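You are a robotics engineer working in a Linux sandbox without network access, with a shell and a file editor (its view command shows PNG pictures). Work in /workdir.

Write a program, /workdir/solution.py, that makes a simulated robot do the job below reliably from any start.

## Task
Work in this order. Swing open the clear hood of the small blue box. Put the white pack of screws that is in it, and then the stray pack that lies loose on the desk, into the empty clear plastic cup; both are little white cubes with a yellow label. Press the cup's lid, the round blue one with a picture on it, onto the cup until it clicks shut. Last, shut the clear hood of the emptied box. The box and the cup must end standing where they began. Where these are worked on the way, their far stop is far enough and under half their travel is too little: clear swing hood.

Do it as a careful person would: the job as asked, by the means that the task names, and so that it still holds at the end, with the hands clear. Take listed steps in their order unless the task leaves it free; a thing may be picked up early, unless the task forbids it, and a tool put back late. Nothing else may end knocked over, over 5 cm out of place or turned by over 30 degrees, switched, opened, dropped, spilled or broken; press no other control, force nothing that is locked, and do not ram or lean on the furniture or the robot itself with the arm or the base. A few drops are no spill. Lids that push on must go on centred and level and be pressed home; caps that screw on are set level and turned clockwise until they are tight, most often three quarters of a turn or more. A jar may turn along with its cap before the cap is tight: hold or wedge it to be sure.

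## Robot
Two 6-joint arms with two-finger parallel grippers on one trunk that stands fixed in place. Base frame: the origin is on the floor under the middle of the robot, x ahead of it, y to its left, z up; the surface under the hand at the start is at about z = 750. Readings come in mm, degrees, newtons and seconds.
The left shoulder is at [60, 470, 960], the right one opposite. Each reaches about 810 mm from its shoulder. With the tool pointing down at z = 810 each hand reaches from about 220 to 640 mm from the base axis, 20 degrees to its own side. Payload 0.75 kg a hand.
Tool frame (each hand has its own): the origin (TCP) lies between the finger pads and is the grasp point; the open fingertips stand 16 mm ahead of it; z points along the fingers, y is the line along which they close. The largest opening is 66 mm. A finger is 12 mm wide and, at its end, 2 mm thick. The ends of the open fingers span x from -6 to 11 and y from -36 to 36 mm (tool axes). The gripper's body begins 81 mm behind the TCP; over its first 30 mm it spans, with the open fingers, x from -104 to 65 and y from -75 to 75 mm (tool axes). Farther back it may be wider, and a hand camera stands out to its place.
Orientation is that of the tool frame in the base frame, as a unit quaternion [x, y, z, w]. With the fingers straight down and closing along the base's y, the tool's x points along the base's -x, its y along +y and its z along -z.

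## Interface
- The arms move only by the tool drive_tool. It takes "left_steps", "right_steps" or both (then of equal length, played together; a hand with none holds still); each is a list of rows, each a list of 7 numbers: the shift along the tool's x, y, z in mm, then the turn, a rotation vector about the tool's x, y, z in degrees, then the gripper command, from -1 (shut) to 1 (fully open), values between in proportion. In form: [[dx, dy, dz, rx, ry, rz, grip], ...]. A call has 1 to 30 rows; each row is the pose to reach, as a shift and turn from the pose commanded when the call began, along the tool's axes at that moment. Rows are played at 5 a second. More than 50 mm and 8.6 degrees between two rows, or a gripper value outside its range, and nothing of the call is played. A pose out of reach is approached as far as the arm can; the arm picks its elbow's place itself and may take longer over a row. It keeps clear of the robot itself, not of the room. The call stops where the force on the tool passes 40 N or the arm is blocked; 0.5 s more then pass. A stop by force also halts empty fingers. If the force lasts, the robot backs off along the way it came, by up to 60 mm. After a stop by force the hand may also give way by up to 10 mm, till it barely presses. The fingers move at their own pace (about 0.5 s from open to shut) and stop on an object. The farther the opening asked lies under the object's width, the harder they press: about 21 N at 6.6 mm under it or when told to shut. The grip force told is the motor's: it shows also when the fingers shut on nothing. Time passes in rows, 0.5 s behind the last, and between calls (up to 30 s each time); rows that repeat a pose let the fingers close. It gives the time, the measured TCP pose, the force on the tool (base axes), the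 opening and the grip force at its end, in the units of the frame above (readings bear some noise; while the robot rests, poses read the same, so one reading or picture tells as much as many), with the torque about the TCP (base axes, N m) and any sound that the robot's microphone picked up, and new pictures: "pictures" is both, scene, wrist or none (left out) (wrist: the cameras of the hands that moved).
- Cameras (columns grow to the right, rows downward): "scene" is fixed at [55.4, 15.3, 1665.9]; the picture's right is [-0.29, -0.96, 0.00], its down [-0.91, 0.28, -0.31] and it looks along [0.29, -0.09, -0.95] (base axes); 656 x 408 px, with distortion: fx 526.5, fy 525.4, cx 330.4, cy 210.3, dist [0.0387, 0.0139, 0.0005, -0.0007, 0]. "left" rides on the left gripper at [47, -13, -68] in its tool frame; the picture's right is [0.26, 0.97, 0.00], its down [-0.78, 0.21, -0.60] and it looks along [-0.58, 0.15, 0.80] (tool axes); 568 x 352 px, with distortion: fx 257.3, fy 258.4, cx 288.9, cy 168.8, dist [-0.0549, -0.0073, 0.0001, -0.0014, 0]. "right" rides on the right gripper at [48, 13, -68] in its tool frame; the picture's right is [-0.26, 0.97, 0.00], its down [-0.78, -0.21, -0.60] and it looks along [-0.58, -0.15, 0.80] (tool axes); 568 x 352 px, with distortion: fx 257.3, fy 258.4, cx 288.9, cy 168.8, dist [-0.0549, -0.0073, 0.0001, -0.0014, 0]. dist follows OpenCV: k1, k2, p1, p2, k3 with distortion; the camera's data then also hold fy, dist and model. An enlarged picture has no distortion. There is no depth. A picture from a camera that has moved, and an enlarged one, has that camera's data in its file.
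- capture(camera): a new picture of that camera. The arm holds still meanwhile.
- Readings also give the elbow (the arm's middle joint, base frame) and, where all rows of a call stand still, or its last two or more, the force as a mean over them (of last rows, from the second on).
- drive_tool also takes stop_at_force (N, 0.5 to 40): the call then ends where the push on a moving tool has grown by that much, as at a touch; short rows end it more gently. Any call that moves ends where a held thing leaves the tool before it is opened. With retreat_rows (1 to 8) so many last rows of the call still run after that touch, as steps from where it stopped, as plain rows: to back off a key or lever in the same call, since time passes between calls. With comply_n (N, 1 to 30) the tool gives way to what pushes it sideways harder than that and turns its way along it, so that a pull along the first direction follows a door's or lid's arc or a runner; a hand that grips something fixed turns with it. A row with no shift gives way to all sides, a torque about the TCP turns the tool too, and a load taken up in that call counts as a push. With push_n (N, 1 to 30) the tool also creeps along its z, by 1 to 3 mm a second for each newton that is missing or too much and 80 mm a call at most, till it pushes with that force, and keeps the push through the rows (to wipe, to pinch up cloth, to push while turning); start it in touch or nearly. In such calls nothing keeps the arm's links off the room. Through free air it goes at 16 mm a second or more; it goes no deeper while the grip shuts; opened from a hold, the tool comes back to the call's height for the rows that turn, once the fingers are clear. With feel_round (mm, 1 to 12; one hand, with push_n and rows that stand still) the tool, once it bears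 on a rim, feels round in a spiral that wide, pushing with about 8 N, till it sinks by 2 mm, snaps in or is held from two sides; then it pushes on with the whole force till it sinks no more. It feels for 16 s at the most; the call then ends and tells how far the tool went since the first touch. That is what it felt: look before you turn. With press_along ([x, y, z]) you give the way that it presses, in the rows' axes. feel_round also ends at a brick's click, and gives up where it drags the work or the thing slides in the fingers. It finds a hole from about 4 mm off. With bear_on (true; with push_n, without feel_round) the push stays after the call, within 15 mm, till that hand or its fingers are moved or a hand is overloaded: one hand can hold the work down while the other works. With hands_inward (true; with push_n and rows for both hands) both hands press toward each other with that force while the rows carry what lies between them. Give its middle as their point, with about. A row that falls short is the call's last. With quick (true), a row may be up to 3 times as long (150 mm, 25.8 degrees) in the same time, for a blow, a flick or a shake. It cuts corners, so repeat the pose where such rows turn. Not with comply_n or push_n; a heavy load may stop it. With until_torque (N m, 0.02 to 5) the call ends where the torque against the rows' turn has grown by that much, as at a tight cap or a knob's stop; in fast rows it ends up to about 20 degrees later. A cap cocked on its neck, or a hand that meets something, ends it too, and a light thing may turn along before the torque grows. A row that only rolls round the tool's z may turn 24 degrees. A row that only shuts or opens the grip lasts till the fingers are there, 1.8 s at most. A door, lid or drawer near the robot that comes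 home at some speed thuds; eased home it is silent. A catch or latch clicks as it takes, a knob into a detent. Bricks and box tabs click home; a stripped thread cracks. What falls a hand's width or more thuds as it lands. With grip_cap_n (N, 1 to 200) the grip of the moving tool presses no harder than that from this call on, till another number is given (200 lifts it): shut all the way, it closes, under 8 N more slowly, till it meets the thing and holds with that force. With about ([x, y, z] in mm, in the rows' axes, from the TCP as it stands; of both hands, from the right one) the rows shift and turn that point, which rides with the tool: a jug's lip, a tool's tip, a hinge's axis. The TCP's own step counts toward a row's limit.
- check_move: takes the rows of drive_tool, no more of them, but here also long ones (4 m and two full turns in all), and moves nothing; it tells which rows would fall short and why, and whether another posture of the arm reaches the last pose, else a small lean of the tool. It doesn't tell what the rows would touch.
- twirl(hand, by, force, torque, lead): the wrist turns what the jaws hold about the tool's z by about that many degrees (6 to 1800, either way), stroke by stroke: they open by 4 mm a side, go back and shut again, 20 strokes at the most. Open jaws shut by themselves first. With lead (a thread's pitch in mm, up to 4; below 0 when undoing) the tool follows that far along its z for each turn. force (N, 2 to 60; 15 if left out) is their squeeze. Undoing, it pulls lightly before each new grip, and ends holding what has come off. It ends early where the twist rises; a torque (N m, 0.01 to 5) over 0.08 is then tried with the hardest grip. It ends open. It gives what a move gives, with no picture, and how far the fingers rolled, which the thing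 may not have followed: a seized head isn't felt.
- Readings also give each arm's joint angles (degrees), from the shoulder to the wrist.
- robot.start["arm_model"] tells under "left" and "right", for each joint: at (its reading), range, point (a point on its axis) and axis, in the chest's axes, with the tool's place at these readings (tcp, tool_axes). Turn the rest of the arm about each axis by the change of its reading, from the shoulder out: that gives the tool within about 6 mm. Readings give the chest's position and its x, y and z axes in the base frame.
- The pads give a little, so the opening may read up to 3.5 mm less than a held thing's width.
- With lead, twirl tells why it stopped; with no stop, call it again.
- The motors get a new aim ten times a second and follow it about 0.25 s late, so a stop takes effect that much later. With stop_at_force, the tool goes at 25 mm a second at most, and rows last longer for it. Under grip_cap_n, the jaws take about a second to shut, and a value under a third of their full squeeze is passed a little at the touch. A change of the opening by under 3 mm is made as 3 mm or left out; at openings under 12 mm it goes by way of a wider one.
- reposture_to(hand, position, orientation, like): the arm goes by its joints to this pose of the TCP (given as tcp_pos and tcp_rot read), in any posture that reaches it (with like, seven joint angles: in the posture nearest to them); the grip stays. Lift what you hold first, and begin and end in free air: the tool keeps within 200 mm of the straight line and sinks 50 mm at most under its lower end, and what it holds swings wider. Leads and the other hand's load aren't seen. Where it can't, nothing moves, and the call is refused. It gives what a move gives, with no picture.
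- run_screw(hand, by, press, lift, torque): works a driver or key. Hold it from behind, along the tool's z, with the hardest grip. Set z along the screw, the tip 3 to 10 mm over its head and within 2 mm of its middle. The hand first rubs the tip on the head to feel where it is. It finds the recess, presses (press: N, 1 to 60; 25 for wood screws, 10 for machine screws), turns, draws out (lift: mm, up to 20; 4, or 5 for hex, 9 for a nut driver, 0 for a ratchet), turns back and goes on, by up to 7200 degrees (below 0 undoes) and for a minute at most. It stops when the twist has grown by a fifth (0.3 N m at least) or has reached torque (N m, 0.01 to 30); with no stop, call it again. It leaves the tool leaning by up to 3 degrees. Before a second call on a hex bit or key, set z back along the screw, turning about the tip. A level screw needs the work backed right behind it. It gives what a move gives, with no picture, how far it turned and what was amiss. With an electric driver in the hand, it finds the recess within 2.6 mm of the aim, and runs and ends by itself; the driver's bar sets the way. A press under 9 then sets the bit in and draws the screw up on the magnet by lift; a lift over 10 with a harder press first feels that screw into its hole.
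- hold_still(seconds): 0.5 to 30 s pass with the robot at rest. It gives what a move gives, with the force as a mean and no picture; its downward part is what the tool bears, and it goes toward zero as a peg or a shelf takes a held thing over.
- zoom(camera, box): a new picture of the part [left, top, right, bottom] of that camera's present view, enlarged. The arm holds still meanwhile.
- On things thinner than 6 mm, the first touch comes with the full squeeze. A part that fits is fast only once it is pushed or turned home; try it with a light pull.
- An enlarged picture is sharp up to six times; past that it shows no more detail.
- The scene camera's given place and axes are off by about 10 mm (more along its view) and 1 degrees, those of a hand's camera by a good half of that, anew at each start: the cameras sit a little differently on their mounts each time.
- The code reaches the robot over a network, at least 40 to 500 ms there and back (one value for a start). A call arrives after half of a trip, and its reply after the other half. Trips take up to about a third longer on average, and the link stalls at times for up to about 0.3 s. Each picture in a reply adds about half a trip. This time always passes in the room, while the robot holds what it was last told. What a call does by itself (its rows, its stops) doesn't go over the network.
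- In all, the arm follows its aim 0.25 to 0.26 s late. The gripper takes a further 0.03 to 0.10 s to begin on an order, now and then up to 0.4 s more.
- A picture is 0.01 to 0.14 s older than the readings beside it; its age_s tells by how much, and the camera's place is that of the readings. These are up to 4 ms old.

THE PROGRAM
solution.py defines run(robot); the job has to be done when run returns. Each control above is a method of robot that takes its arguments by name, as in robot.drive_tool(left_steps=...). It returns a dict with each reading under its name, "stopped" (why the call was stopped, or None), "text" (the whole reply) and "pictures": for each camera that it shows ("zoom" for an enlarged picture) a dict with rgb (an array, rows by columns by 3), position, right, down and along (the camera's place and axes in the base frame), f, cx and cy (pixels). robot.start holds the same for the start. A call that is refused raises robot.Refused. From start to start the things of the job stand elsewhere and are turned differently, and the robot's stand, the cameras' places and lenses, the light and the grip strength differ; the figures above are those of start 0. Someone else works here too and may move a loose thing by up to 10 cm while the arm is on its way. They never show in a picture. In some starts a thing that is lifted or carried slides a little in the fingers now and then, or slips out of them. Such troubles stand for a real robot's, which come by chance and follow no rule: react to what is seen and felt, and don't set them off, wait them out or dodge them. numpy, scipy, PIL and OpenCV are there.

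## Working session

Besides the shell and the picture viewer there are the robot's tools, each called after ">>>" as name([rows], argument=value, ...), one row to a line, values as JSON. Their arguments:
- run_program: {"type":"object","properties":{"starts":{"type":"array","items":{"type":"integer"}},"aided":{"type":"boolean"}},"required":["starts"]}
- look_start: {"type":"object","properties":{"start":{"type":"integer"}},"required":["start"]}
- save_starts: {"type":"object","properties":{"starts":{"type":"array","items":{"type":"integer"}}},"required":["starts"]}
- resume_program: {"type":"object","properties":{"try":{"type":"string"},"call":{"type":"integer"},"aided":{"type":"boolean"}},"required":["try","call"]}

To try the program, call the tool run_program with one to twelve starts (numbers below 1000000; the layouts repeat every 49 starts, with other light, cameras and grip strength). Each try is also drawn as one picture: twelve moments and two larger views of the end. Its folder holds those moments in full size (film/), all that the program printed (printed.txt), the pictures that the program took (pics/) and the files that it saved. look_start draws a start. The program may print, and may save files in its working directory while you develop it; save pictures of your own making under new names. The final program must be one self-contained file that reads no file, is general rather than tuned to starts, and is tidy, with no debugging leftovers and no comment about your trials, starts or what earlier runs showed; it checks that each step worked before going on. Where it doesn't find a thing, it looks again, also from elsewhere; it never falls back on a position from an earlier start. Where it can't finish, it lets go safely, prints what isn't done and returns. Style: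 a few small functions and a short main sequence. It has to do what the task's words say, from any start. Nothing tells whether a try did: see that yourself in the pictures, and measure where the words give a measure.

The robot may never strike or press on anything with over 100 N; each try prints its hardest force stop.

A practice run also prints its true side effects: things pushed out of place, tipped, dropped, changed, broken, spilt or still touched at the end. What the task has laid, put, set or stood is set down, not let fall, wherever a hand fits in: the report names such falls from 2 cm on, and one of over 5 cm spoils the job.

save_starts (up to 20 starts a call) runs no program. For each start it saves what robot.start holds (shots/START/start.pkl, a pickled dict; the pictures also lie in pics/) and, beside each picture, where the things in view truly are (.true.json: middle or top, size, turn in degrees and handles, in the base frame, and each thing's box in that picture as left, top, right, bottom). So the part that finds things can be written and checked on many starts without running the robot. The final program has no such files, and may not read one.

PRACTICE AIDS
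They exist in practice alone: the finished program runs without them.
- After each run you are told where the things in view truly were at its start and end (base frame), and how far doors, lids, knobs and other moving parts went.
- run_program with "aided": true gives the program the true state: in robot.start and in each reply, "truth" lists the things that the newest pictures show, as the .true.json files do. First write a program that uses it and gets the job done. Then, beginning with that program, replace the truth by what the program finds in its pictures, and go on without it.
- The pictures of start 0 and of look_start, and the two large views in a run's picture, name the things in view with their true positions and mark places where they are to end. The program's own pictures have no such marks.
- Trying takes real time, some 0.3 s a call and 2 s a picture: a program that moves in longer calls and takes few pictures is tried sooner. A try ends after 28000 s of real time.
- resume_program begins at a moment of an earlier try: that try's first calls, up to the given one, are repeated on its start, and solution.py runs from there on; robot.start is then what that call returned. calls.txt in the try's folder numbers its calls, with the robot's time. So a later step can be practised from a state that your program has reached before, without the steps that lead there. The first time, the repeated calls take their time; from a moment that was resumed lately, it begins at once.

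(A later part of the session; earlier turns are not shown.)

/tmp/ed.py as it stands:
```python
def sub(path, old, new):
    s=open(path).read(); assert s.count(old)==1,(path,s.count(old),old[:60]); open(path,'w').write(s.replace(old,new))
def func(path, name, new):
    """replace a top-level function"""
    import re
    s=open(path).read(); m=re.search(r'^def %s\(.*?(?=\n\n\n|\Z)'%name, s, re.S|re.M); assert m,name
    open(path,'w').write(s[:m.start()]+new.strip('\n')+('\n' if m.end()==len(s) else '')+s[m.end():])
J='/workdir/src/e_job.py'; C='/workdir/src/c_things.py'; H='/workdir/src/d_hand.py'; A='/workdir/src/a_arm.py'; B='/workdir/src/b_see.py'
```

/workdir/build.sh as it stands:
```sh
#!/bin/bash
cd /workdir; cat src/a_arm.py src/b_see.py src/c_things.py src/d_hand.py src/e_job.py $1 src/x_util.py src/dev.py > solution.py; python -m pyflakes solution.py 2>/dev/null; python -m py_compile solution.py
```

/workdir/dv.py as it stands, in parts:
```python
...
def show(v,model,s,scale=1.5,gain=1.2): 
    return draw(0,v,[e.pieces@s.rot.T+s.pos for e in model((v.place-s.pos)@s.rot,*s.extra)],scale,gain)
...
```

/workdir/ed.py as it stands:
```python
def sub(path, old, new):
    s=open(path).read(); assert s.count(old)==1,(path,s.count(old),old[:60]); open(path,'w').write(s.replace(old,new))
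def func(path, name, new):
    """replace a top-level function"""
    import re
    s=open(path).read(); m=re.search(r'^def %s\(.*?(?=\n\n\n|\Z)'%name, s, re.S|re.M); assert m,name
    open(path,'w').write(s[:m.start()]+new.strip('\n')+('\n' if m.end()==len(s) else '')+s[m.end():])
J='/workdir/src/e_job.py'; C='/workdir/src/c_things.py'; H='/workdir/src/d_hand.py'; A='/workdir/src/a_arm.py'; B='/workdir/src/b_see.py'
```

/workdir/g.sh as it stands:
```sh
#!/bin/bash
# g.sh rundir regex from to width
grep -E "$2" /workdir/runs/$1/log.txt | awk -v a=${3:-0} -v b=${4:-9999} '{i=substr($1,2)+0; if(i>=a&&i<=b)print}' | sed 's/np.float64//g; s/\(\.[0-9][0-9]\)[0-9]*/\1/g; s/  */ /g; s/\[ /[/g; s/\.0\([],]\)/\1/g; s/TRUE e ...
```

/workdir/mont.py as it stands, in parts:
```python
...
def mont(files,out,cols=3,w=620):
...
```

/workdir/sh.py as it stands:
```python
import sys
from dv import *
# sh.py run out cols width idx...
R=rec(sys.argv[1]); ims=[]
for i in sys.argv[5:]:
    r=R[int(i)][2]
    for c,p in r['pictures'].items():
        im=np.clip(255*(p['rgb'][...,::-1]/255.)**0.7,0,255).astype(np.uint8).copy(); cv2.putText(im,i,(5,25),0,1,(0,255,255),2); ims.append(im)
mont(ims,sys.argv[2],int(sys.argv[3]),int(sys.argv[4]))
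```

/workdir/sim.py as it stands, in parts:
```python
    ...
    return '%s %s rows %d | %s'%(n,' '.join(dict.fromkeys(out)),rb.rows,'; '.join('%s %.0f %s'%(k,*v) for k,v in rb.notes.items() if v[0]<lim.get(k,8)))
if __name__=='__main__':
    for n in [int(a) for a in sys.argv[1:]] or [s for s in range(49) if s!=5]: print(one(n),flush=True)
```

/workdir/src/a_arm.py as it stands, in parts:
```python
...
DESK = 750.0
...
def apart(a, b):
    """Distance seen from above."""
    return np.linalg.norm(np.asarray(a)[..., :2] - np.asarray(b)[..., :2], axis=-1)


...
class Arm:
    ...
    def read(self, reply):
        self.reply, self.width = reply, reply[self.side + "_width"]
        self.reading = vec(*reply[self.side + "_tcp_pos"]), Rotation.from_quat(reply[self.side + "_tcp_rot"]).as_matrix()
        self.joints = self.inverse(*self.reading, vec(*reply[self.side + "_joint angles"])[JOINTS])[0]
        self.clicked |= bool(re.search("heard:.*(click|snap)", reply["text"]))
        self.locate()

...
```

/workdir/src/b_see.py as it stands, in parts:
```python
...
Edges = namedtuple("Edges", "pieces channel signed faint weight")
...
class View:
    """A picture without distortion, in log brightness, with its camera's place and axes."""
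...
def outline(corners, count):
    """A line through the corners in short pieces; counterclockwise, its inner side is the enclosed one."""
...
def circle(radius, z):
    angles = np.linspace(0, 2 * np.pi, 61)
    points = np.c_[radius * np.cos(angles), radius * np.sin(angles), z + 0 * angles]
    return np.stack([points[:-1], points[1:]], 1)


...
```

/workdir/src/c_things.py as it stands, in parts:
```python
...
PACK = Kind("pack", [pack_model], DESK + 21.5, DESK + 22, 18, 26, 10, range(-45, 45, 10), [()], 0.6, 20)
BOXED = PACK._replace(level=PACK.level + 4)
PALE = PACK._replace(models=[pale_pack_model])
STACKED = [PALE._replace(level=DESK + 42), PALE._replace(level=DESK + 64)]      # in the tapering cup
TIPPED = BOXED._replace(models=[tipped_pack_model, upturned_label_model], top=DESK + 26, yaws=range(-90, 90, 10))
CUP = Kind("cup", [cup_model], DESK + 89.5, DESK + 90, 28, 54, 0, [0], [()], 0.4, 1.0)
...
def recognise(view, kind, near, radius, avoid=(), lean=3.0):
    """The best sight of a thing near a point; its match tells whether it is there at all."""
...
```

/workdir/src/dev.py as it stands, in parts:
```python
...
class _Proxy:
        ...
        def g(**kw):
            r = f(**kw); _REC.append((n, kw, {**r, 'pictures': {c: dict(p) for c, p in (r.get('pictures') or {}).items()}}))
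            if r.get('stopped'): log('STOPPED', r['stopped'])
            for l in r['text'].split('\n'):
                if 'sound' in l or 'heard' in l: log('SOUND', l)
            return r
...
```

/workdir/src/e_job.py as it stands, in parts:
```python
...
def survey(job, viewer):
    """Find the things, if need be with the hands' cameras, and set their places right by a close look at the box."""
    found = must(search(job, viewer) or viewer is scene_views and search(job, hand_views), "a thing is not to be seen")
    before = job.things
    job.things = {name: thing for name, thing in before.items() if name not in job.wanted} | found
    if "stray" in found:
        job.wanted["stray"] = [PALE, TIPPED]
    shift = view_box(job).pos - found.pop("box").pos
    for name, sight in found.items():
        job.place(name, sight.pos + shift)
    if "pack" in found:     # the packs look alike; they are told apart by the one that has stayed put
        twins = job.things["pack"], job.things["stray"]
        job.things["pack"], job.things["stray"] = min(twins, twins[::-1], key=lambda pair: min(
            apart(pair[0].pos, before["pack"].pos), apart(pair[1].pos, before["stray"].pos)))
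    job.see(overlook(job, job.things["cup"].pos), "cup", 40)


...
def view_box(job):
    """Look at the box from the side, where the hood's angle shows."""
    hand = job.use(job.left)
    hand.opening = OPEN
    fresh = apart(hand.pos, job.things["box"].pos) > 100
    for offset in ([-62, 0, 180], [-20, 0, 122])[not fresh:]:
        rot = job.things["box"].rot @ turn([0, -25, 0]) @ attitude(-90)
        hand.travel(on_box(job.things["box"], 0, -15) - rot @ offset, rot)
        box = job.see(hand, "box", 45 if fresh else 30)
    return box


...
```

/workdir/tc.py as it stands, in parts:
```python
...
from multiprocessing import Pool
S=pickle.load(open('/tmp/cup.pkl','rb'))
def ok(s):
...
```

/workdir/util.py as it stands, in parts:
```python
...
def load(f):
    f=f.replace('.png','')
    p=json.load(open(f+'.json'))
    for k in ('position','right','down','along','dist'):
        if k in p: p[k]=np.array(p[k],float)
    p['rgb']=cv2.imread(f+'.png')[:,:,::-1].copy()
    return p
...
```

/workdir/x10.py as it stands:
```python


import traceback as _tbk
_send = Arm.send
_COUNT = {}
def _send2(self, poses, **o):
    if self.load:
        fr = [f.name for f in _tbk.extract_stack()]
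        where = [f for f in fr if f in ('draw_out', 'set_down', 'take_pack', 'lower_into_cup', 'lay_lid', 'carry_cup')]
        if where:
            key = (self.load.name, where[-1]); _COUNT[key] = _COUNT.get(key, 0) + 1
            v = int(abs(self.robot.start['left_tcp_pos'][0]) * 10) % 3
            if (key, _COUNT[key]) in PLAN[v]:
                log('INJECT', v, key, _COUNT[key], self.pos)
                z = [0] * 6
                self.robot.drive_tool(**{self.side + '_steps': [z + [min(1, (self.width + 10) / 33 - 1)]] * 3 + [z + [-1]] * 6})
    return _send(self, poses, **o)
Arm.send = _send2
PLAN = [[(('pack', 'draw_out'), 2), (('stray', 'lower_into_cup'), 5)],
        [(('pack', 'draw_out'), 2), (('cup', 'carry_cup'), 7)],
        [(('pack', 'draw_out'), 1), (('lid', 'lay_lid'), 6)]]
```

View /workdir/v/a.png

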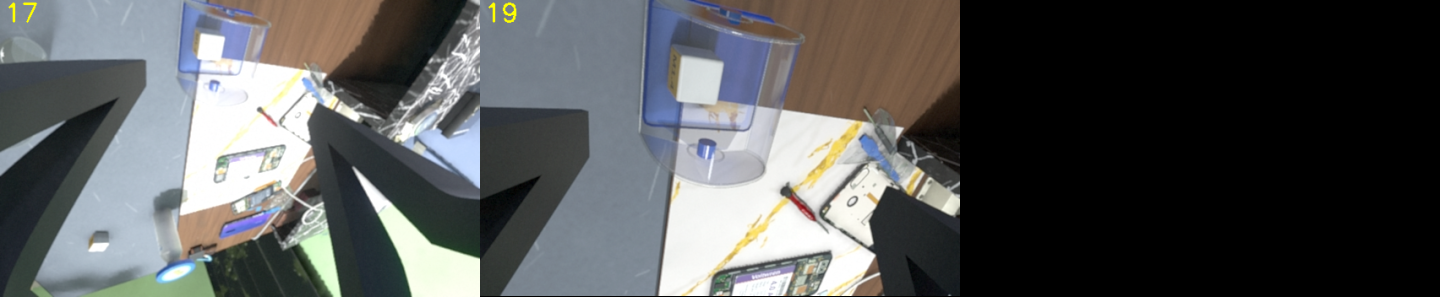

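```bash
cd /workdir; python - <<'E'
exec(open('ed.py').read())
sub(J,'45 if fresh else 30','75 if fresh else 30')
sub(J,'"cup", 40)','"cup", 60)')
E
mkdir -p bak/src_038 && cp src/*.py bak/src_038/
for r in 11 48; do ./g.sh 038_start$r "INJECT|TROUBLE|sight pack|grip 0 16" 100 290 200 | sed "s/('cup.*//"; done; python au.py 038
```

```text
[175] left sight pack [465.7 74.1 775.1] [-1.1 -1. -1.1] [] 0.85
[184] left grip 0 16 -> 25.3 14.7
[185] INJECT 0 ('pack', 'draw_out') 2 [399.1 77.3 806. ]
[187] TROUBLE the pack has slipped from the fingers [('hood', 72, [462, 74, 788]), ('screws', [401, 85, 761], 0), 
[223] left sight pack [409.7 83.3 774.7] [3.7 -0.8 -6.6] [] 0.98
[225] left sight pack [408.1 83.9 774. ] [0.2 0.6 -9.1] [] 0.87
[227] left sight pack [430. 93.4 771.2] [-0.2 11.2 4.2] [] 0.61
[230] left grip 0 16 -> 0.0 25.6
[230] TROUBLE the pack is not in the fingers [('hood', 72, [462, 74, 788]), ('screws', [386, 176, 761], 0), 
[265] left sight pack [397.3 176.2 771.7] [2.2 -0.2 -3.8] [] 0.99
[267] left sight pack [397.4 176.4 770.4] [1.9 0. -3.7] [] 0.98
[269] left sight pack [397.1 176.5 771. ] [2.4 -0.2 -3.7] [] 0.92
[275] left grip 0 16 -> 25.3 14.9
[290] right sight pack [278.2 55.1 774.4] [2. 4.6 30.4] [] 0.98
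[104] left sight pack [402.8 124.2 774.9] [0. -1.3 -0.9] [] 0.85
[113] left grip 0 16 -> 25.1 14.5
[114] INJECT 1 ('pack', 'draw_out') 2 [336.2 126. 806.1]
[116] TROUBLE the pack has slipped from the fingers [('hood', 72, [412, 126, 788]), ('screws', [360, 131, 761], 0), 
[153] left sight pack [355.7 128.4 772.4] [-0.2 -1.4 1.6] [] 0.98
[155] left sight pack [356.2 128.8 770.4] [0.1 -1.3 1.9] [] 0.98
[157] left sight pack [366.1 142.7 771. ] [2.7 8.7 2.7] [] 0.61
[160] left grip 0 16 -> 0.0 10.4
[160] TROUBLE the pack is not in the fingers [('hood', 72, [412, 126, 788]), ('screws', [329, 223, 761], 0), 
[196] left sight pack [327.4 223.3 771.7] [3. 0.3 8.1] [] 0.99
[198] left sight pack [326.4 223.4 770.5] [2.3 0.2 8.1] [] 0.99
[200] left sight pack [325.1 223.2 770.3] [1.7 -0.1 8.3] [] 0.98
[206] left grip 0 16 -> 25.1 15.4
[221] right sight pack [264.7 62.1 771.4] [-0.6 1.9 30.7] [] 0.98
[223] right sight pack [264.5 62.9 770. ] [-0.7 1. 30.7] [] 0.98
[225] right sight pack [264.1 63.4 769.6] [-0.8 0.4 30.6] [] 0.98
[228] right grip 0 16 -> 25.1 15.4
[247] right sight pack [300. -127.7 771.3] [-1.4 0.6 -24.3] [] 0.98
[249] right sight pack [300.5 -127.7 770.2] [-1.1 0.4 -24.1] [] 0.98
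[251] right sight pack [300.6 -127.8 769.6] [-1.1 -0.1 -24. ] [] 0.98
[254] right grip 0 16 -> 25.1 15.0
[285] right grip 0 16 -> 61.4 14.9
038_start11 lift 1.0 tilt {'box': 2} off {'box': 2} lid [([0, 0, 46], 1)] press ['19'] ['377:snap', '416:click'] [('19', 'the box is not where it was '), ('35', 'the box is not where it was '), ('51', 'the box is not where it was '), ('187', 'the pack has slipped from the fingers '), ('230', 'the pack is not in the fingers ')]
038_start13 lift 0 tilt {'cup': 4, 'lid': 4} off {'cup': 4, 'box': 3} lid [([0, 0, 46], 0)] press ['12'] ['271:snap', '310:click'] [('184', 'the lid has slipped from the fingers ')]
038_start48 lift 0 tilt {} off {'cup': 8, 'box': 3} lid [([0, 0, 46], 1)] press ['16'] ['310:snap', '350:click'] [('116', 'the pack has slipped from the fingers '), ('160', 'the pack is not in the fingers ')]
```

```bash
cd /workdir; python - <<'E'
exec(open('ed.py').read())
sub(C,'PALE = PACK._replace(models=[pale_pack_model])','PALE = PACK._replace(models=[pale_pack_model], least=0.64)')
sub(C,'TIPPED = BOXED._replace(models=[tipped_pack_model, upturned_label_model], top=DESK + 26, yaws=range(-90, 90, 10))','TIPPED = PALE._replace(models=[tipped_pack_model, upturned_label_model], level=DESK + 25.5, top=DESK + 26,\n                       yaws=range(-90, 90, 10))')
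E
./build.sh; python -c "print([l+490 for l in (0,2,24,26,29,37,38,40)])"
```

```text
[490, 492, 514, 516, 519, 527, 528, 530]
```

>>> run_program(starts=[490,492,514,516,519,527,528,530], aided=true)

```text
start 490: the program ran to its end; ended at 484 s after 271 calls; force stops 0; side effects: none; picture: runs/039_start490/film.png
truly, at the start (base frame, mm): clear swing hood middle [418.0, 75.0, 803.0], turned to -0.0 degrees (shut 0.0, open 72.0); sealed pack of screws middle [417.0, 75.0, 765.0], turned -90.0 degrees; clear water cup middle [337.0, 113.0, 795.0], turned -91.0 degrees; sealed pack of screws middle [289.0, -217.0, 761.0], turned -124.0 degrees; blue cup lid middle [380.0, -250.0, 863.0], turned -90.0 degrees; blue bottle cap middle [488.0, 279.0, 1061.0], turned -50.0 degrees; large water bottle middle [488.0, 279.0, 907.0], turned -50.0 degrees; white talc bottle middle [380.0, -250.0, 803.0], turned -90.0 degrees; blue swing-hood box middle [429.0, 75.0, 772.0], turned -90.0 degrees; loudspeaker module middle [484.0, -168.0, 755.0], turned -87.0 degrees; white phone battery middle [533.0, -146.0, 755.0], turned -87.0 degrees; opened grey phone middle [547.0, -145.0, 753.0], turned -87.0 degrees; used tissue wad middle [546.0, -201.0, 753.0]; red precision screwdriver middle [559.0, -46.0, 754.0], turned -131.0 degrees; steel wristwatch middle [682.0, 63.0, 899.0], turned -62.0 degrees; black main board middle [597.0, -142.0, 755.0], turned -87.0 degrees
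truly, at the end (base frame, mm): clear swing hood middle [413.0, 78.0, 803.0], turned to -0.0 degrees (shut 0.0, open 72.0); sealed pack of screws middle [337.0, 113.0, 781.0], turned -113.0 degrees; clear water cup middle [338.0, 112.0, 795.0], turned -85.0 degrees; large water bottle middle [488.0, 279.0, 907.0], turned -50.0 degrees; black head mount plate middle [474.0, -494.0, 758.0], turned -86.0 degrees; short side strap middle [472.0, -459.0, 757.0]; blue cup lid middle [337.0, 112.0, 840.0], turned -60.0 degrees; black head strap middle [518.0, -496.0, 759.0]; light blue taped cable middle [486.0, -653.0, 713.0]; white talc bottle cap middle [380.0, -250.0, 855.0], turned -90.0 degrees; white talc bottle middle [380.0, -250.0, 803.0], turned -90.0 degrees
truly, parts that move: clear swing hood turns from 0 (shut) to 72 (open) degrees: -0 at the start, -0 to 72 on the way, -0 at the end; watch bracelet end turns from 0 (shut) to 100 (open) degrees: -0 at the start, -0 to -0 on the way, -0 at the end
Done.

start 492: the program ran to its end; ended at 549 s after 217 calls; force stops 0; side effects: none; picture: runs/039_start492/film.png
truly, at the start (base frame, mm): clear swing hood middle [468.0, 75.0, 803.0], turned to -0.0 degrees (shut 0.0, open 72.0); sealed pack of screws middle [467.0, 75.0, 765.0], turned -90.0 degrees; clear water cup middle [437.0, -6.0, 795.0], turned 179.0 degrees; sealed pack of screws middle [379.0, -285.0, 761.0], turned -128.0 degrees; blue cup lid middle [430.0, -250.0, 863.0], turned -90.0 degrees; blue bottle cap middle [538.0, 279.0, 1061.0], turned -50.0 degrees; white talc bottle middle [430.0, -250.0, 803.0], turned -90.0 degrees; large water bottle middle [538.0, 279.0, 907.0], turned -50.0 degrees; blue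 swing-hood box middle [479.0, 75.0, 772.0], turned -90.0 degrees; loudspeaker module middle [534.0, -168.0, 755.0], turned -87.0 degrees; white phone battery middle [583.0, -146.0, 755.0], turned -87.0 degrees; opened grey phone middle [597.0, -145.0, 753.0], turned -87.0 degrees; used tissue wad middle [596.0, -201.0, 753.0]; red precision screwdriver middle [609.0, -46.0, 754.0], turned -131.0 degrees; steel wristwatch middle [732.0, 63.0, 899.0], turned -62.0 degrees; black main board middle [647.0, -142.0, 755.0], turned -87.0 degrees
truly, at the end (base frame, mm): clear swing hood middle [468.0, 75.0, 803.0], turned to -0.0 degrees (shut 0.0, open 72.0); sealed pack of screws middle [467.0, 75.0, 765.0], turned -90.0 degrees; clear water cup middle [437.0, -6.0, 795.0], turned 179.0 degrees; sealed pack of screws middle [379.0, -285.0, 761.0], turned -128.0 degrees; blue bottle cap middle [538.0, 279.0, 1061.0], turned -50.0 degrees; large water bottle middle [538.0, 279.0, 907.0], turned -50.0 degrees; black head mount plate middle [524.0, -494.0, 758.0], turned -86.0 degrees; short side strap middle [522.0, -459.0, 757.0]; black head strap middle [568.0, -496.0, 759.0]; light blue taped cable middle [536.0, -653.0, 713.0]; blue cup lid middle [430.0, -250.0, 863.0], turned -90.0 degrees
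truly, parts that move: clear swing hood turns from 0 (shut) to 72 (open) degrees: -0 at the start, -0 to -0 on the way, -0 at the end; watch bracelet end turns from 0 (shut) to 100 (open) degrees: -0 at the start, -0 to -0 on the way, -0 at the end
Trouble: the cup is not where it was
Trouble: the cup is not where it was
Trouble: the cup is not where it was
Trouble: the cup is not where it was
Trouble: the cup is not where it was
The cup does not show.
Trouble: a thing is not to be seen
Not done: open the hood, put the box's pack into the cup, put the stray pack into the cup, press the lid onto the cup, bring the cup back, shut the hood, leave the cup where it began

start 514: the program ran to its end; ended at 565 s after 217 calls; force stops 0; side effects: none; picture: runs/039_start514/film.png
truly, at the start (base frame, mm): clear swing hood middle [518.0, 75.0, 803.0], turned to -0.0 degrees (shut 0.0, open 72.0); sealed pack of screws middle [517.0, 75.0, 765.0], turned -90.0 degrees; clear water cup middle [566.0, -44.0, 795.0], turned -1.0 degrees; sealed pack of screws middle [282.0, -263.0, 761.0], turned -30.0 degrees; large water bottle middle [588.0, 279.0, 907.0], turned -50.0 degrees; blue cup lid middle [480.0, -250.0, 863.0], turned -90.0 degrees; blue swing-hood box middle [529.0, 75.0, 772.0], turned -90.0 degrees; white talc bottle middle [480.0, -250.0, 803.0], turned -90.0 degrees
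truly, at the end (base frame, mm): clear swing hood middle [518.0, 75.0, 803.0], turned to -0.0 degrees (shut 0.0, open 72.0); sealed pack of screws middle [517.0, 75.0, 765.0], turned -90.0 degrees; clear water cup middle [566.0, -44.0, 795.0], turned -1.0 degrees; sealed pack of screws middle [282.0, -263.0, 761.0], turned -30.0 degrees; large water bottle middle [588.0, 279.0, 907.0], turned -50.0 degrees; black head mount plate middle [574.0, -494.0, 758.0], turned -86.0 degrees; short side strap middle [572.0, -459.0, 757.0]; blue cup lid middle [480.0, -250.0, 863.0], turned -90.0 degrees
truly, parts that move: clear swing hood turns from 0 (shut) to 72 (open) degrees: -0 at the start, -0 to -0 on the way, -0 at the end; watch bracelet end turns from 0 (shut) to 100 (open) degrees: -0 at the start, -0 to -0 on the way, -0 at the end
Trouble: the cup is not where it was
Trouble: the cup is not where it was
Trouble: the cup is not where it was
The cup does not show.
Trouble: a thing is not to be seen
Trouble: there is no way for the cup
The cup does not show.
Trouble: a thing is not to be seen
Not done: open the hood, put the box's pack into the cup, put the stray pack into the cup, press the lid onto the cup, bring the cup back, shut the hood, leave the cup where it began

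start 516: the program ran to its end; ended at 499 s after 279 calls; force stops 0; side effects: none; picture: runs/039_start516/film.png
truly, at the start (base frame, mm): clear swing hood middle [518.0, 125.0, 803.0], turned to -0.0 degrees (shut 0.0, open 72.0); sealed pack of screws middle [517.0, 125.0, 765.0], turned -90.0 degrees; clear water cup middle [405.0, 125.0, 795.0], turned 8.0 degrees; sealed pack of screws middle [253.0, -131.0, 761.0], turned -104.0 degrees; blue cup lid middle [480.0, -200.0, 863.0], turned -90.0 degrees; blue bottle cap middle [588.0, 329.0, 1061.0], turned -50.0 degrees; white talc bottle middle [480.0, -200.0, 803.0], turned -90.0 degrees; large water bottle middle [588.0, 329.0, 907.0], turned -50.0 degrees; blue swing-hood box middle [529.0, 125.0, 772.0], turned -90.0 degrees; loudspeaker module middle [584.0, -118.0, 755.0], turned -87.0 degrees
truly, at the end (base frame, mm): clear swing hood middle [512.0, 128.0, 803.0], turned to -0.0 degrees (shut 0.0, open 72.0); sealed pack of screws middle [405.0, 129.0, 780.0], turned -40.0 degrees; clear water cup middle [404.0, 129.0, 795.0], turned -2.0 degrees; blue bottle cap middle [588.0, 329.0, 1061.0], turned -50.0 degrees; large water bottle middle [588.0, 329.0, 907.0], turned -50.0 degrees; blue cup lid middle [404.0, 129.0, 840.0], turned -68.0 degrees; black head mount plate middle [574.0, -444.0, 758.0], turned -86.0 degrees; light blue taped cable middle [586.0, -603.0, 713.0]
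truly, parts that move: clear swing hood turns from 0 (shut) to 72 (open) degrees: -0 at the start, -0 to 72 on the way, -0 at the end; watch bracelet end turns from 0 (shut) to 100 (open) degrees: -0 at the start, -0 to -0 on the way, -0 at the end
Done.

start 519: the program ran to its end; ended at 698 s after 317 calls; force stops 0; side effects: none; picture: runs/039_start519/film.png
truly, at the start (base frame, mm): clear swing hood middle [518.0, 125.0, 803.0], turned to -0.0 degrees (shut 0.0, open 72.0); sealed pack of screws middle [517.0, 125.0, 765.0], turned -90.0 degrees; clear water cup middle [437.0, -28.0, 795.0], turned 163.0 degrees; sealed pack of screws middle [438.0, -252.0, 761.0], turned -149.0 degrees; blue cup lid middle [480.0, -200.0, 863.0], turned -90.0 degrees; white talc bottle middle [480.0, -200.0, 803.0], turned -90.0 degrees; blue bottle cap middle [588.0, 329.0, 1061.0], turned -50.0 degrees; blue swing-hood box middle [529.0, 125.0, 772.0], turned -90.0 degrees; large water bottle middle [588.0, 329.0, 907.0], turned -50.0 degrees; loudspeaker module middle [584.0, -118.0, 755.0], turned -87.0 degrees; white phone battery middle [633.0, -96.0, 755.0], turned -87.0 degrees; used tissue wad middle [646.0, -151.0, 753.0]; opened grey phone middle [647.0, -95.0, 753.0], turned -87.0 degrees; red precision screwdriver middle [659.0, 4.0, 754.0], turned -131.0 degrees; green main board middle [666.0, -250.0, 755.0], turned 112.0 degrees
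truly, at the end (base frame, mm): clear swing hood middle [522.0, 122.0, 803.0], turned to 0.0 degrees (shut 0.0, open 72.0); clear water cup middle [437.0, -29.0, 795.0], turned 161.0 degrees; blue bottle cap middle [588.0, 329.0, 1061.0], turned -50.0 degrees; large water bottle middle [588.0, 329.0, 907.0], turned -50.0 degrees; light blue taped cable middle [586.0, -603.0, 713.0]; short side strap middle [572.0, -409.0, 757.0]
truly, parts that move: clear swing hood turns from 0 (shut) to 72 (open) degrees: -0 at the start, -0 to 72 on the way, 0 at the end; watch bracelet end turns from 0 (shut) to 100 (open) degrees: -0 at the start, -0 to -0 on the way, -0 at the end
Trouble: the stray is not where it was
Done.

start 527: the program ran to its end; ended at 504 s after 245 calls; force stops 0; side effects: none; picture: runs/039_start527/film.png
truly, at the start (base frame, mm): clear swing hood middle [518.0, 75.0, 803.0], turned to -0.0 degrees (shut 0.0, open 72.0); sealed pack of screws middle [517.0, 75.0, 765.0], turned -90.0 degrees; clear water cup middle [551.0, -303.0, 795.0], turned -73.0 degrees; sealed pack of screws middle [423.0, -248.0, 761.0], turned 44.0 degrees; blue cup lid middle [480.0, -250.0, 863.0], turned -90.0 degrees; white talc bottle middle [480.0, -250.0, 803.0], turned -90.0 degrees; blue bottle cap middle [588.0, 279.0, 1061.0], turned -50.0 degrees; blue swing-hood box middle [529.0, 75.0, 772.0], turned -90.0 degrees; large water bottle middle [588.0, 279.0, 907.0], turned -50.0 degrees; red precision screwdriver middle [659.0, -46.0, 754.0], turned -131.0 degrees; short side strap middle [572.0, -459.0, 757.0]; loudspeaker module middle [584.0, -168.0, 755.0], turned -87.0 degrees; black head mount plate middle [574.0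, -494.0, 758.0], turned -86.0 degrees; steel wristwatch middle [782.0, 63.0, 899.0], turned -62.0 degrees; used tissue wad middle [646.0, -201.0, 753.0]; green main board middle [666.0, -300.0, 755.0], turned 112.0 degrees
truly, at the end (base frame, mm): clear swing hood middle [516.0, 76.0, 803.0], turned to -0.0 degrees (shut 0.0, open 72.0); sealed pack of screws middle [553.0, -301.0, 781.0], turned 173.0 degrees; clear water cup middle [552.0, -301.0, 795.0], turned -71.0 degrees; sealed pack of screws middle [553.0, -299.0, 803.0], turned 166.0 degrees; blue bottle cap middle [588.0, 279.0, 1061.0], turned -50.0 degrees; large water bottle middle [588.0, 279.0, 907.0], turned -50.0 degrees; black head mount plate middle [574.0, -494.0, 758.0], turned -86.0 degrees; short side strap middle [572.0, -459.0, 757.0]; white talc bottle cap middle [480.0, -250.0, 855.0], turned -90.0 degrees; blue cup lid middle [552.0, -301.0, 840.0], turned -153.0 degrees; black head strap middle [618.0, -496.0, 759.0]; light blue taped cable middle [586.0, -653.0, 713.0]
truly, parts that move: clear swing hood turns from 0 (shut) to 72 (open) degrees: -0 at the start, -0 to 72 on the way, -0 at the end; watch bracelet end turns from 0 (shut) to 100 (open) degrees: -0 at the start, -0 to -0 on the way, -0 at the end; black phone power key slides from 0 (shut) to 1 (open) mm: -0 at the start, -0 to -0 on the way, -0 at the end; grey phone power key slides from 0 (shut) to 1 (open) mm: -0 at the start, -0 to -0 on the way, -0 at the end
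Done.

start 528: the program ran to its end; ended at 661 s after 317 calls; force stops 0; side effects: none; picture: runs/039_start528/film.png
truly, at the start (base frame, mm): clear swing hood middle [518.0, 125.0, 803.0], turned to -0.0 degrees (shut 0.0, open 72.0); sealed pack of screws middle [517.0, 125.0, 765.0], turned -90.0 degrees; clear water cup middle [398.0, 132.0, 795.0], turned -132.0 degrees; sealed pack of screws middle [434.0, -133.0, 761.0], turned 80.0 degrees; blue cup lid middle [480.0, -200.0, 863.0], turned -90.0 degrees; blue bottle cap middle [588.0, 329.0, 1061.0], turned -50.0 degrees; white talc bottle middle [480.0, -200.0, 803.0], turned -90.0 degrees; large water bottle middle [588.0, 329.0, 907.0], turned -50.0 degrees; loudspeaker module middle [584.0, -118.0, 755.0], turned -87.0 degrees; blue swing-hood box middle [529.0, 125.0, 772.0], turned -90.0 degrees; white phone battery middle [633.0, -96.0, 755.0], turned -87.0 degrees; opened grey phone middle [647.0, -95.0, 753.0], turned -87.0 degrees; used tissue wad middle [646.0, -151.0, 753.0]; red precision screwdriver middle [659.0, 4.0, 754.0], turned -131.0 degrees
truly, at the end (base frame, mm): clear swing hood middle [515.0, 127.0, 803.0], turned to -0.0 degrees (shut 0.0, open 72.0); sealed pack of screws middle [392.0, 144.0, 780.0], turned 145.0 degrees; clear water cup middle [391.0, 143.0, 795.0], turned -112.0 degrees; sealed pack of screws middle [393.0, 144.0, 802.0], turned 89.0 degrees; blue bottle cap middle [588.0, 329.0, 1061.0], turned -50.0 degrees; large water bottle middle [588.0, 329.0, 907.0], turned -50.0 degrees; blue cup lid middle [391.0, 143.0, 840.0], turned -50.0 degrees; black head mount plate middle [574.0, -445.0, 758.0], turned -86.0 degrees
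truly, parts that move: clear swing hood turns from 0 (shut) to 72 (open) degrees: -0 at the start, -0 to 72 on the way, -0 at the end; watch bracelet end turns from 0 (shut) to 100 (open) degrees: -0 at the start, -0 to -0 on the way, -0 at the end
Done.

start 530: the program ran to its end; ended at 655 s after 291 calls; force stops 0; side effects: none; picture: runs/039_start530/film.png
truly, at the start (base frame, mm): clear swing hood middle [418.0, 75.0, 803.0], turned to -0.0 degrees (shut 0.0, open 72.0); sealed pack of screws middle [417.0, 75.0, 765.0], turned -90.0 degrees; clear water cup middle [289.0, -51.0, 795.0], turned -67.0 degrees; sealed pack of screws middle [244.0, -349.0, 761.0], turned 110.0 degrees; blue cup lid middle [380.0, -250.0, 863.0], turned -90.0 degrees; white talc bottle middle [380.0, -250.0, 803.0], turned -90.0 degrees; large water bottle middle [488.0, 279.0, 907.0], turned -50.0 degrees; blue swing-hood box middle [429.0, 75.0, 772.0], turned -90.0 degrees; loudspeaker module middle [484.0, -168.0, 755.0], turned -87.0 degrees; used tissue wad middle [546.0, -201.0, 753.0]; white phone battery middle [533.0, -146.0, 755.0], turned -87.0 degrees; opened grey phone middle [547.0, -145.0, 753.0], turned -87.0 degrees; green main board middle [566.0, -300.0, 755.0], turned 112.0 degrees; steel wristwatch middle [682.0, 63.0, 899.0], turned -62.0 degrees; red precision screwdriver middle [559.0, -46.0, 754.0], turned -131.0 degrees; short side strap middle [472.0, -459.0, 757.0]
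truly, at the end (base frame, mm): clear swing hood middle [418.0, 73.0, 803.0], turned to -0.0 degrees (shut 0.0, open 72.0); sealed pack of screws middle [288.0, -47.0, 780.0], turned 153.0 degrees; clear water cup middle [287.0, -47.0, 795.0], turned -66.0 degrees; blue bottle cap middle [488.0, 279.0, 1061.0], turned -50.0 degrees; large water bottle middle [488.0, 279.0, 907.0], turned -50.0 degrees; black head mount plate middle [474.0, -494.0, 758.0], turned -86.0 degrees; short side strap middle [472.0, -459.0, 757.0]; black head strap middle [518.0, -496.0, 759.0]; light blue taped cable middle [486.0, -653.0, 713.0]; white talc bottle cap middle [380.0, -250.0, 855.0], turned -90.0 degrees; warmer switch middle [437.0, 714.0, 783.0], slid to -0.0 (shut 0.0, open 16.0); white talc bottle middle [380.0, -250.0, 803.0], turned -90.0 degrees
truly, parts that move: clear swing hood turns from 0 (shut) to 72 (open) degrees: -0 at the start, -0 to 72 on the way, -0 at the end; warmer switch slides from 0 (shut) to 16 (open) mm: -0 at the start, -0 to -0 on the way, -0 at the end; watch bracelet end turns from 0 (shut) to 100 (open) degrees: -0 at the start, -0 to -0 on the way, -0 at the end
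Done.
```

```bash
cd /workdir; for r in 492 514; do ./g.sh 039_start$r "survey cup|sight cup|mount" 0 300 130; done; python au.py 039 | cut -c1-220
```

```text
[15] survey cup 839.5 [442.1 2.1 840.9] [19.2 25.1 26.3 26.8 31.6 71.8] e [5.1 8.1] 
[18] left mount 5 [8.2 -0.5 -13.4] 0.78
[21] left mount 6 [8.7 -0.8 -13.5] 0.79
[25] left mount 7 [8.7 -1. -13.5] 0.78
[26] left sight cup [449.5 4. 841.2] [-0.2 -0.2 -0.1] [] 0.7
[32] right mount 5 [2.1 1.6 1.6] 0.78
[33] right sight cup [438.7 -14.3 838.2] [-1.4 -0.6 0. ] [] 0.39
[45] survey cup 839.5 [442.1 2.1 840.9] [20.7 23.6 27.5 27.5 31.4 71.5] e [5.1 8.1] 
[56] left sight cup [450.2 6.3 840.6] [0. -0.3 -0. ] [] 0.71
[62] right mount 7 [1.7 3.8 1.1] 0.78
[63] right sight cup [440.6 -15.9 837.5] [1.6 -1. 0.1] [] 0.33
[75] survey cup 839.5 [442.1 2.1 840.9] [20. 25.1 28.1 28.8 31. 71.3] e [5.1 8.1] 
[86] left sight cup [450.9 6.2 840.4] [0.1 -0.5 -0. ] [] 0.7
[93] right sight cup [440.2 -16.1 837.5] [1.1 -2.1 0.1] [] 0.31
[128] survey cup 839.5 [450.9 6.6 839.8] [31.5 32. 33.1 40.5 41.4 61.6] e [13.9 12.6] 
[142] left sight cup [450.9 6.6 840.2] [0.1 -0.4 -0. ] [] 0.69
[149] right sight cup [440.4 -16. 837.4] [1.5 -1.5 0.1] [] 0.32
[161] survey cup 839.5 [442.1 2.1 840.9] [20.5 25.9 26. 28.1 31.1 71.2] e [5.1 8.1] 
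[172] left sight cup [450.7 6.7 840.2] [0.1 -0.4 -0. ] [] 0.7
[179] right sight cup [440.5 -15.8 837.3] [1.7 -1.9 0.1] [] 0.35
[214] survey cup 839.5 [394.4 -212.2 838.9] [30.5 31.6 38. 38.4 39.7 60.6] e [-42.6 -206.2] 
[15] survey cup 839.5 [554.9 -50. 840.5] [26.6 28.5 29.2 30.6 46.5 56.3] e [-11.1 -6. ] 
[18] left mount 5 [1. -0.3 3. ] 0.78
[21] left mount 6 [1.1 -0.1 2.9] 0.78
[29] right mount 5 [-5.4 -11.7 2. ] 0.76
[30] right sight cup [569.3 -46.7 842.6] [1.3 -3.3 -0.1] [] 0.46
[32] right mount 6 [-5.3 -11.5 2.7] 0.74
[33] right sight cup [552.4 -48. 843.7] [0.3 -0.5 -0.1] [] 0.57
[35] right sight cup [553.2 -43.8 840.3] [0.3 -2.1 0. ] [] 0.48
[39] right sight cup [552.2 -43.6 840.1] [-2.3 1.5 0.1] [] 0.28
[53] survey cup 839.5 [554.9 -50. 840.5] [27.2 29. 30.4 34.3 45.9 56. ] e [-11.1 -6. ] 
[56] left mount 8 [0.5 0.4 2.8] 0.78
[67] right mount 8 [-4.3 -10. 2.3] 0.74
[68] right sight cup [549. -46.7 842.6] [0.9 -0.9 -0.1] [] 0.54
[71] right sight cup [553.9 -43. 840.8] [0.8 -0.7 -0. ] [] 0.56
[73] right sight cup [554.7 -43.8 838.7] [1.5 -1.2 0. ] [] 0.49
[76] right sight cup [551. -47.5 838.7] [3.4 -1.8 0. ] [] 0.24
[90] survey cup 839.5 [554.9 -50. 840.4] [27.7 29.4 32.2 33.5 44.5 55.8] e [-11.1 -6. ] 
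[105] right sight cup [551. -46.1 842.4] [1.2 -1.1 -0.1] [] 0.55
[108] right sight cup [554.8 -42.9 839.8] [0.9 -0.8 -0. ] [] 0.56
[110] right sight cup [555.6 -44.3 838.8] [1.5 -1.2 0. ] [] 0.45
[115] right sight cup [543.7 -47. 840.1] [-2. -6.5 0.1] [] 0.27
[152] survey cup 839.5 [621.1 -1.9 839.8] [26.6 26.9 27.4 31.9 36. 38.5] e [55.1 42.1] 
[164] survey cup 839.5 [472. -207.6 839.7] [26. 28.8 29.9 32.4 45.3 55.5] e [-94. -163.6] 
[179] right sight cup [486.9 -250.1 842.7] [4.3 1.5 0. ] [] 0.58
[214] survey cup 839.5 [621.4 -0.7 840. ] [25.4 25.5 26.4 32. 34.8 38. ] e [55.4 43.3] 
039_start490 lift 0 tilt {'cup': 3, 'lid': 2} off {'box': 5} lid [([0, 2, 48], 2)] press ['8'] ['204:snap', '243:click'] []
039_start492 lift 0 tilt {} off {} lid [] press [] [] [('33', 'the cup is not where it was '), ('63', 'the cup is not where it was '), ('93', 'the cup is not where it was '), ('149', 'the cup is not where it was '), ('17
039_start514 lift 0 tilt {} off {} lid [] press [] [] [('39', 'the cup is not where it was '), ('76', 'the cup is not where it was '), ('115', 'the cup is not where it was '), ('152', 'a thing is not to be seen '), ('179
039_start516 lift 0 tilt {} off {'cup': 4, 'box': 7} lid [([1, 0, 45], 0)] press [] ['208:snap', '248:click'] []
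039_start519 lift 0 tilt {} off {'box': 5} lid [([0, -1, 46], 1)] press ['8'] ['267:snap', '308:click'] [('156', 'the stray is not where it was ')]
039_start527 lift 0 tilt {} off {'cup': 2, 'box': 2} lid [([0, 0, 45], 0)] press [] ['193:snap', '236:click'] []
039_start528 lift 0 tilt {'cup': 4, 'lid': 4} off {'cup': 13, 'box': 3} lid [([0, 0, 45], 0)] press [] ['221:snap', '261:click'] []
039_start530 lift 0 tilt {'cup': 2, 'lid': 2} off {'cup': 4, 'box': 2} lid [([0, -1, 46], 0)] press ['8'] ['218:snap', '258:click'] []
```

```bash
cd /workdir; python sh.py 039_start492 v/a.png 3 520 26 33 63; python sh.py 039_start514 v/b.png 3 520 35 39 76; python -c "
import cv2,numpy as np
cv2.imwrite('v/a.png',np.vstack([cv2.imread('v/a.png'),cv2.imread('v/b.png')]))"
```

```text
(no output)
```

View /workdir/v/a.png

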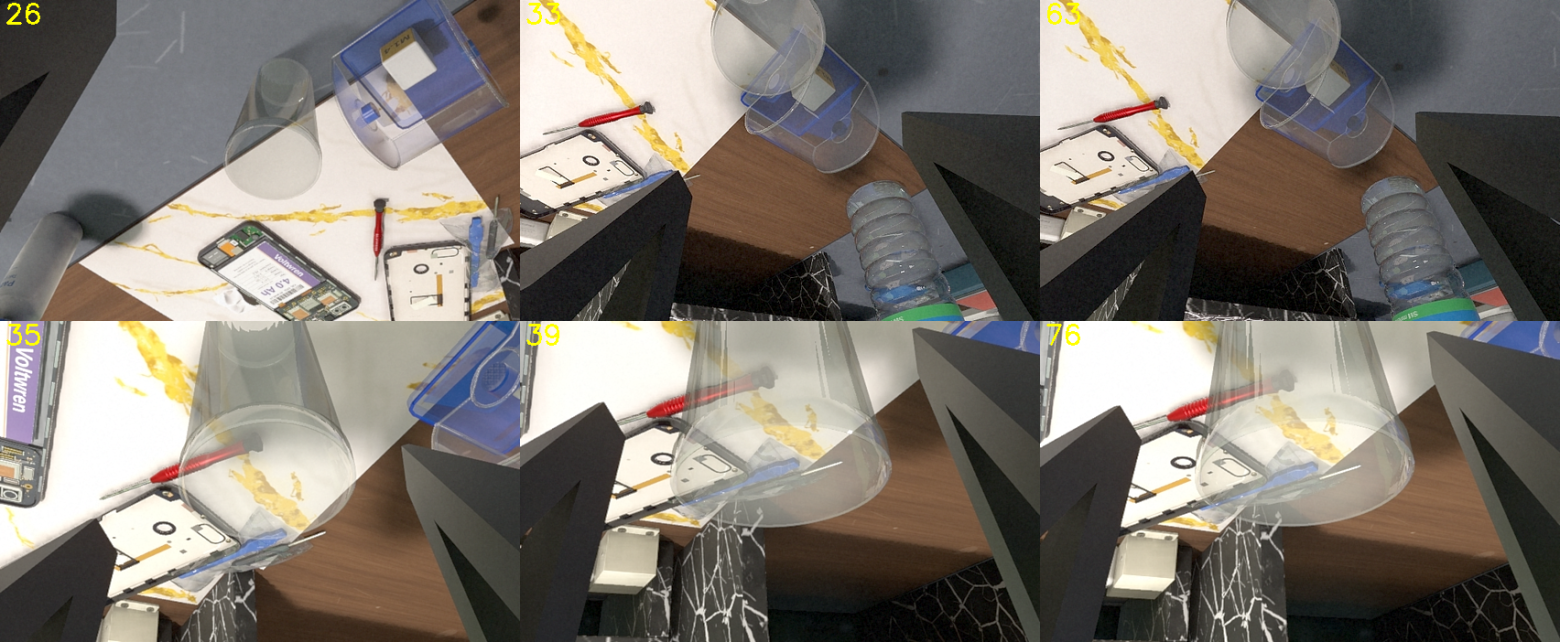

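```bash
cd /workdir; python mkset.py cup /tmp/cup.pkl 031 032 033 035 036 038 039; cat > t18.py <<'E'
from dv import *
import pickle,sys
from multiprocessing import Pool
S=pickle.load(open('/tmp/cup.pkl','rb'))
def sides(eye,r0,r1,z0=-4,z1=-84):
    far=np.hypot(*eye[:2]); cone=r0+(r0-r1)*(eye[2]-z0)/(z0-z1)
    if far<1.05*cone: return None
    ang=[np.arctan2(eye[1],eye[0])+w*np.arccos(cone/far) for w in (1,-1)]
    return np.concatenate([outline([[r0*np.cos(a),r0*np.sin(a),z0],[r1*np.cos(a),r1*np.sin(a),z1]],15) for a in ang])
def mk(wr,wb,ws,r0=25.5,r1=19.2,f=0.015):
    def m(eye):
        s=sides(eye,r0,r1)
        if s is None or ws==0: return [Edges(circle(27.2,0),"grey",False,f,.65),Edges(circle(18.8,-88),"grey",False,f,.35)]
        return [Edges(circle(27.2,0),"grey",False,f,wr),Edges(circle(18.8,-88),"grey",False,f,wb),Edges(s,"grey",False,f,ws)]
    return m
def good(s):
    T=[t for t in s['truth'] or [] if t['name']=='clear water cup']
    return T and T[0]['tilt']<10 and apart(T[0]['centre'],s['near'])<28
G=[s for s in S if good(s)]
if __name__=='__main__':
    print(len(S),len(G),np.percentile([s['match'] for s in G],[0,2,5,10,25,50]))
    ims=[]
    W=sorted(G,key=lambda s:s['match'])
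    for s in W[:40:5]+W[100:300:50]:
        v=View(s['pic']); M=mk(.5,.2,.3); g=recognise(v,CUP._replace(models=[M]),s['near'],10)
        im=show(v,M,g,1,1); cv2.putText(im,'%.2f>%.2f'%(s['match'],g.match),(5,25),0,1,(0,255,255),2); ims.append(im)
    mont(ims,'v/a.png',4,420)
E
python t18.py
```

```text
430
430 418 [0.24 0.38 0.44 0.48 0.55 0.63]
```

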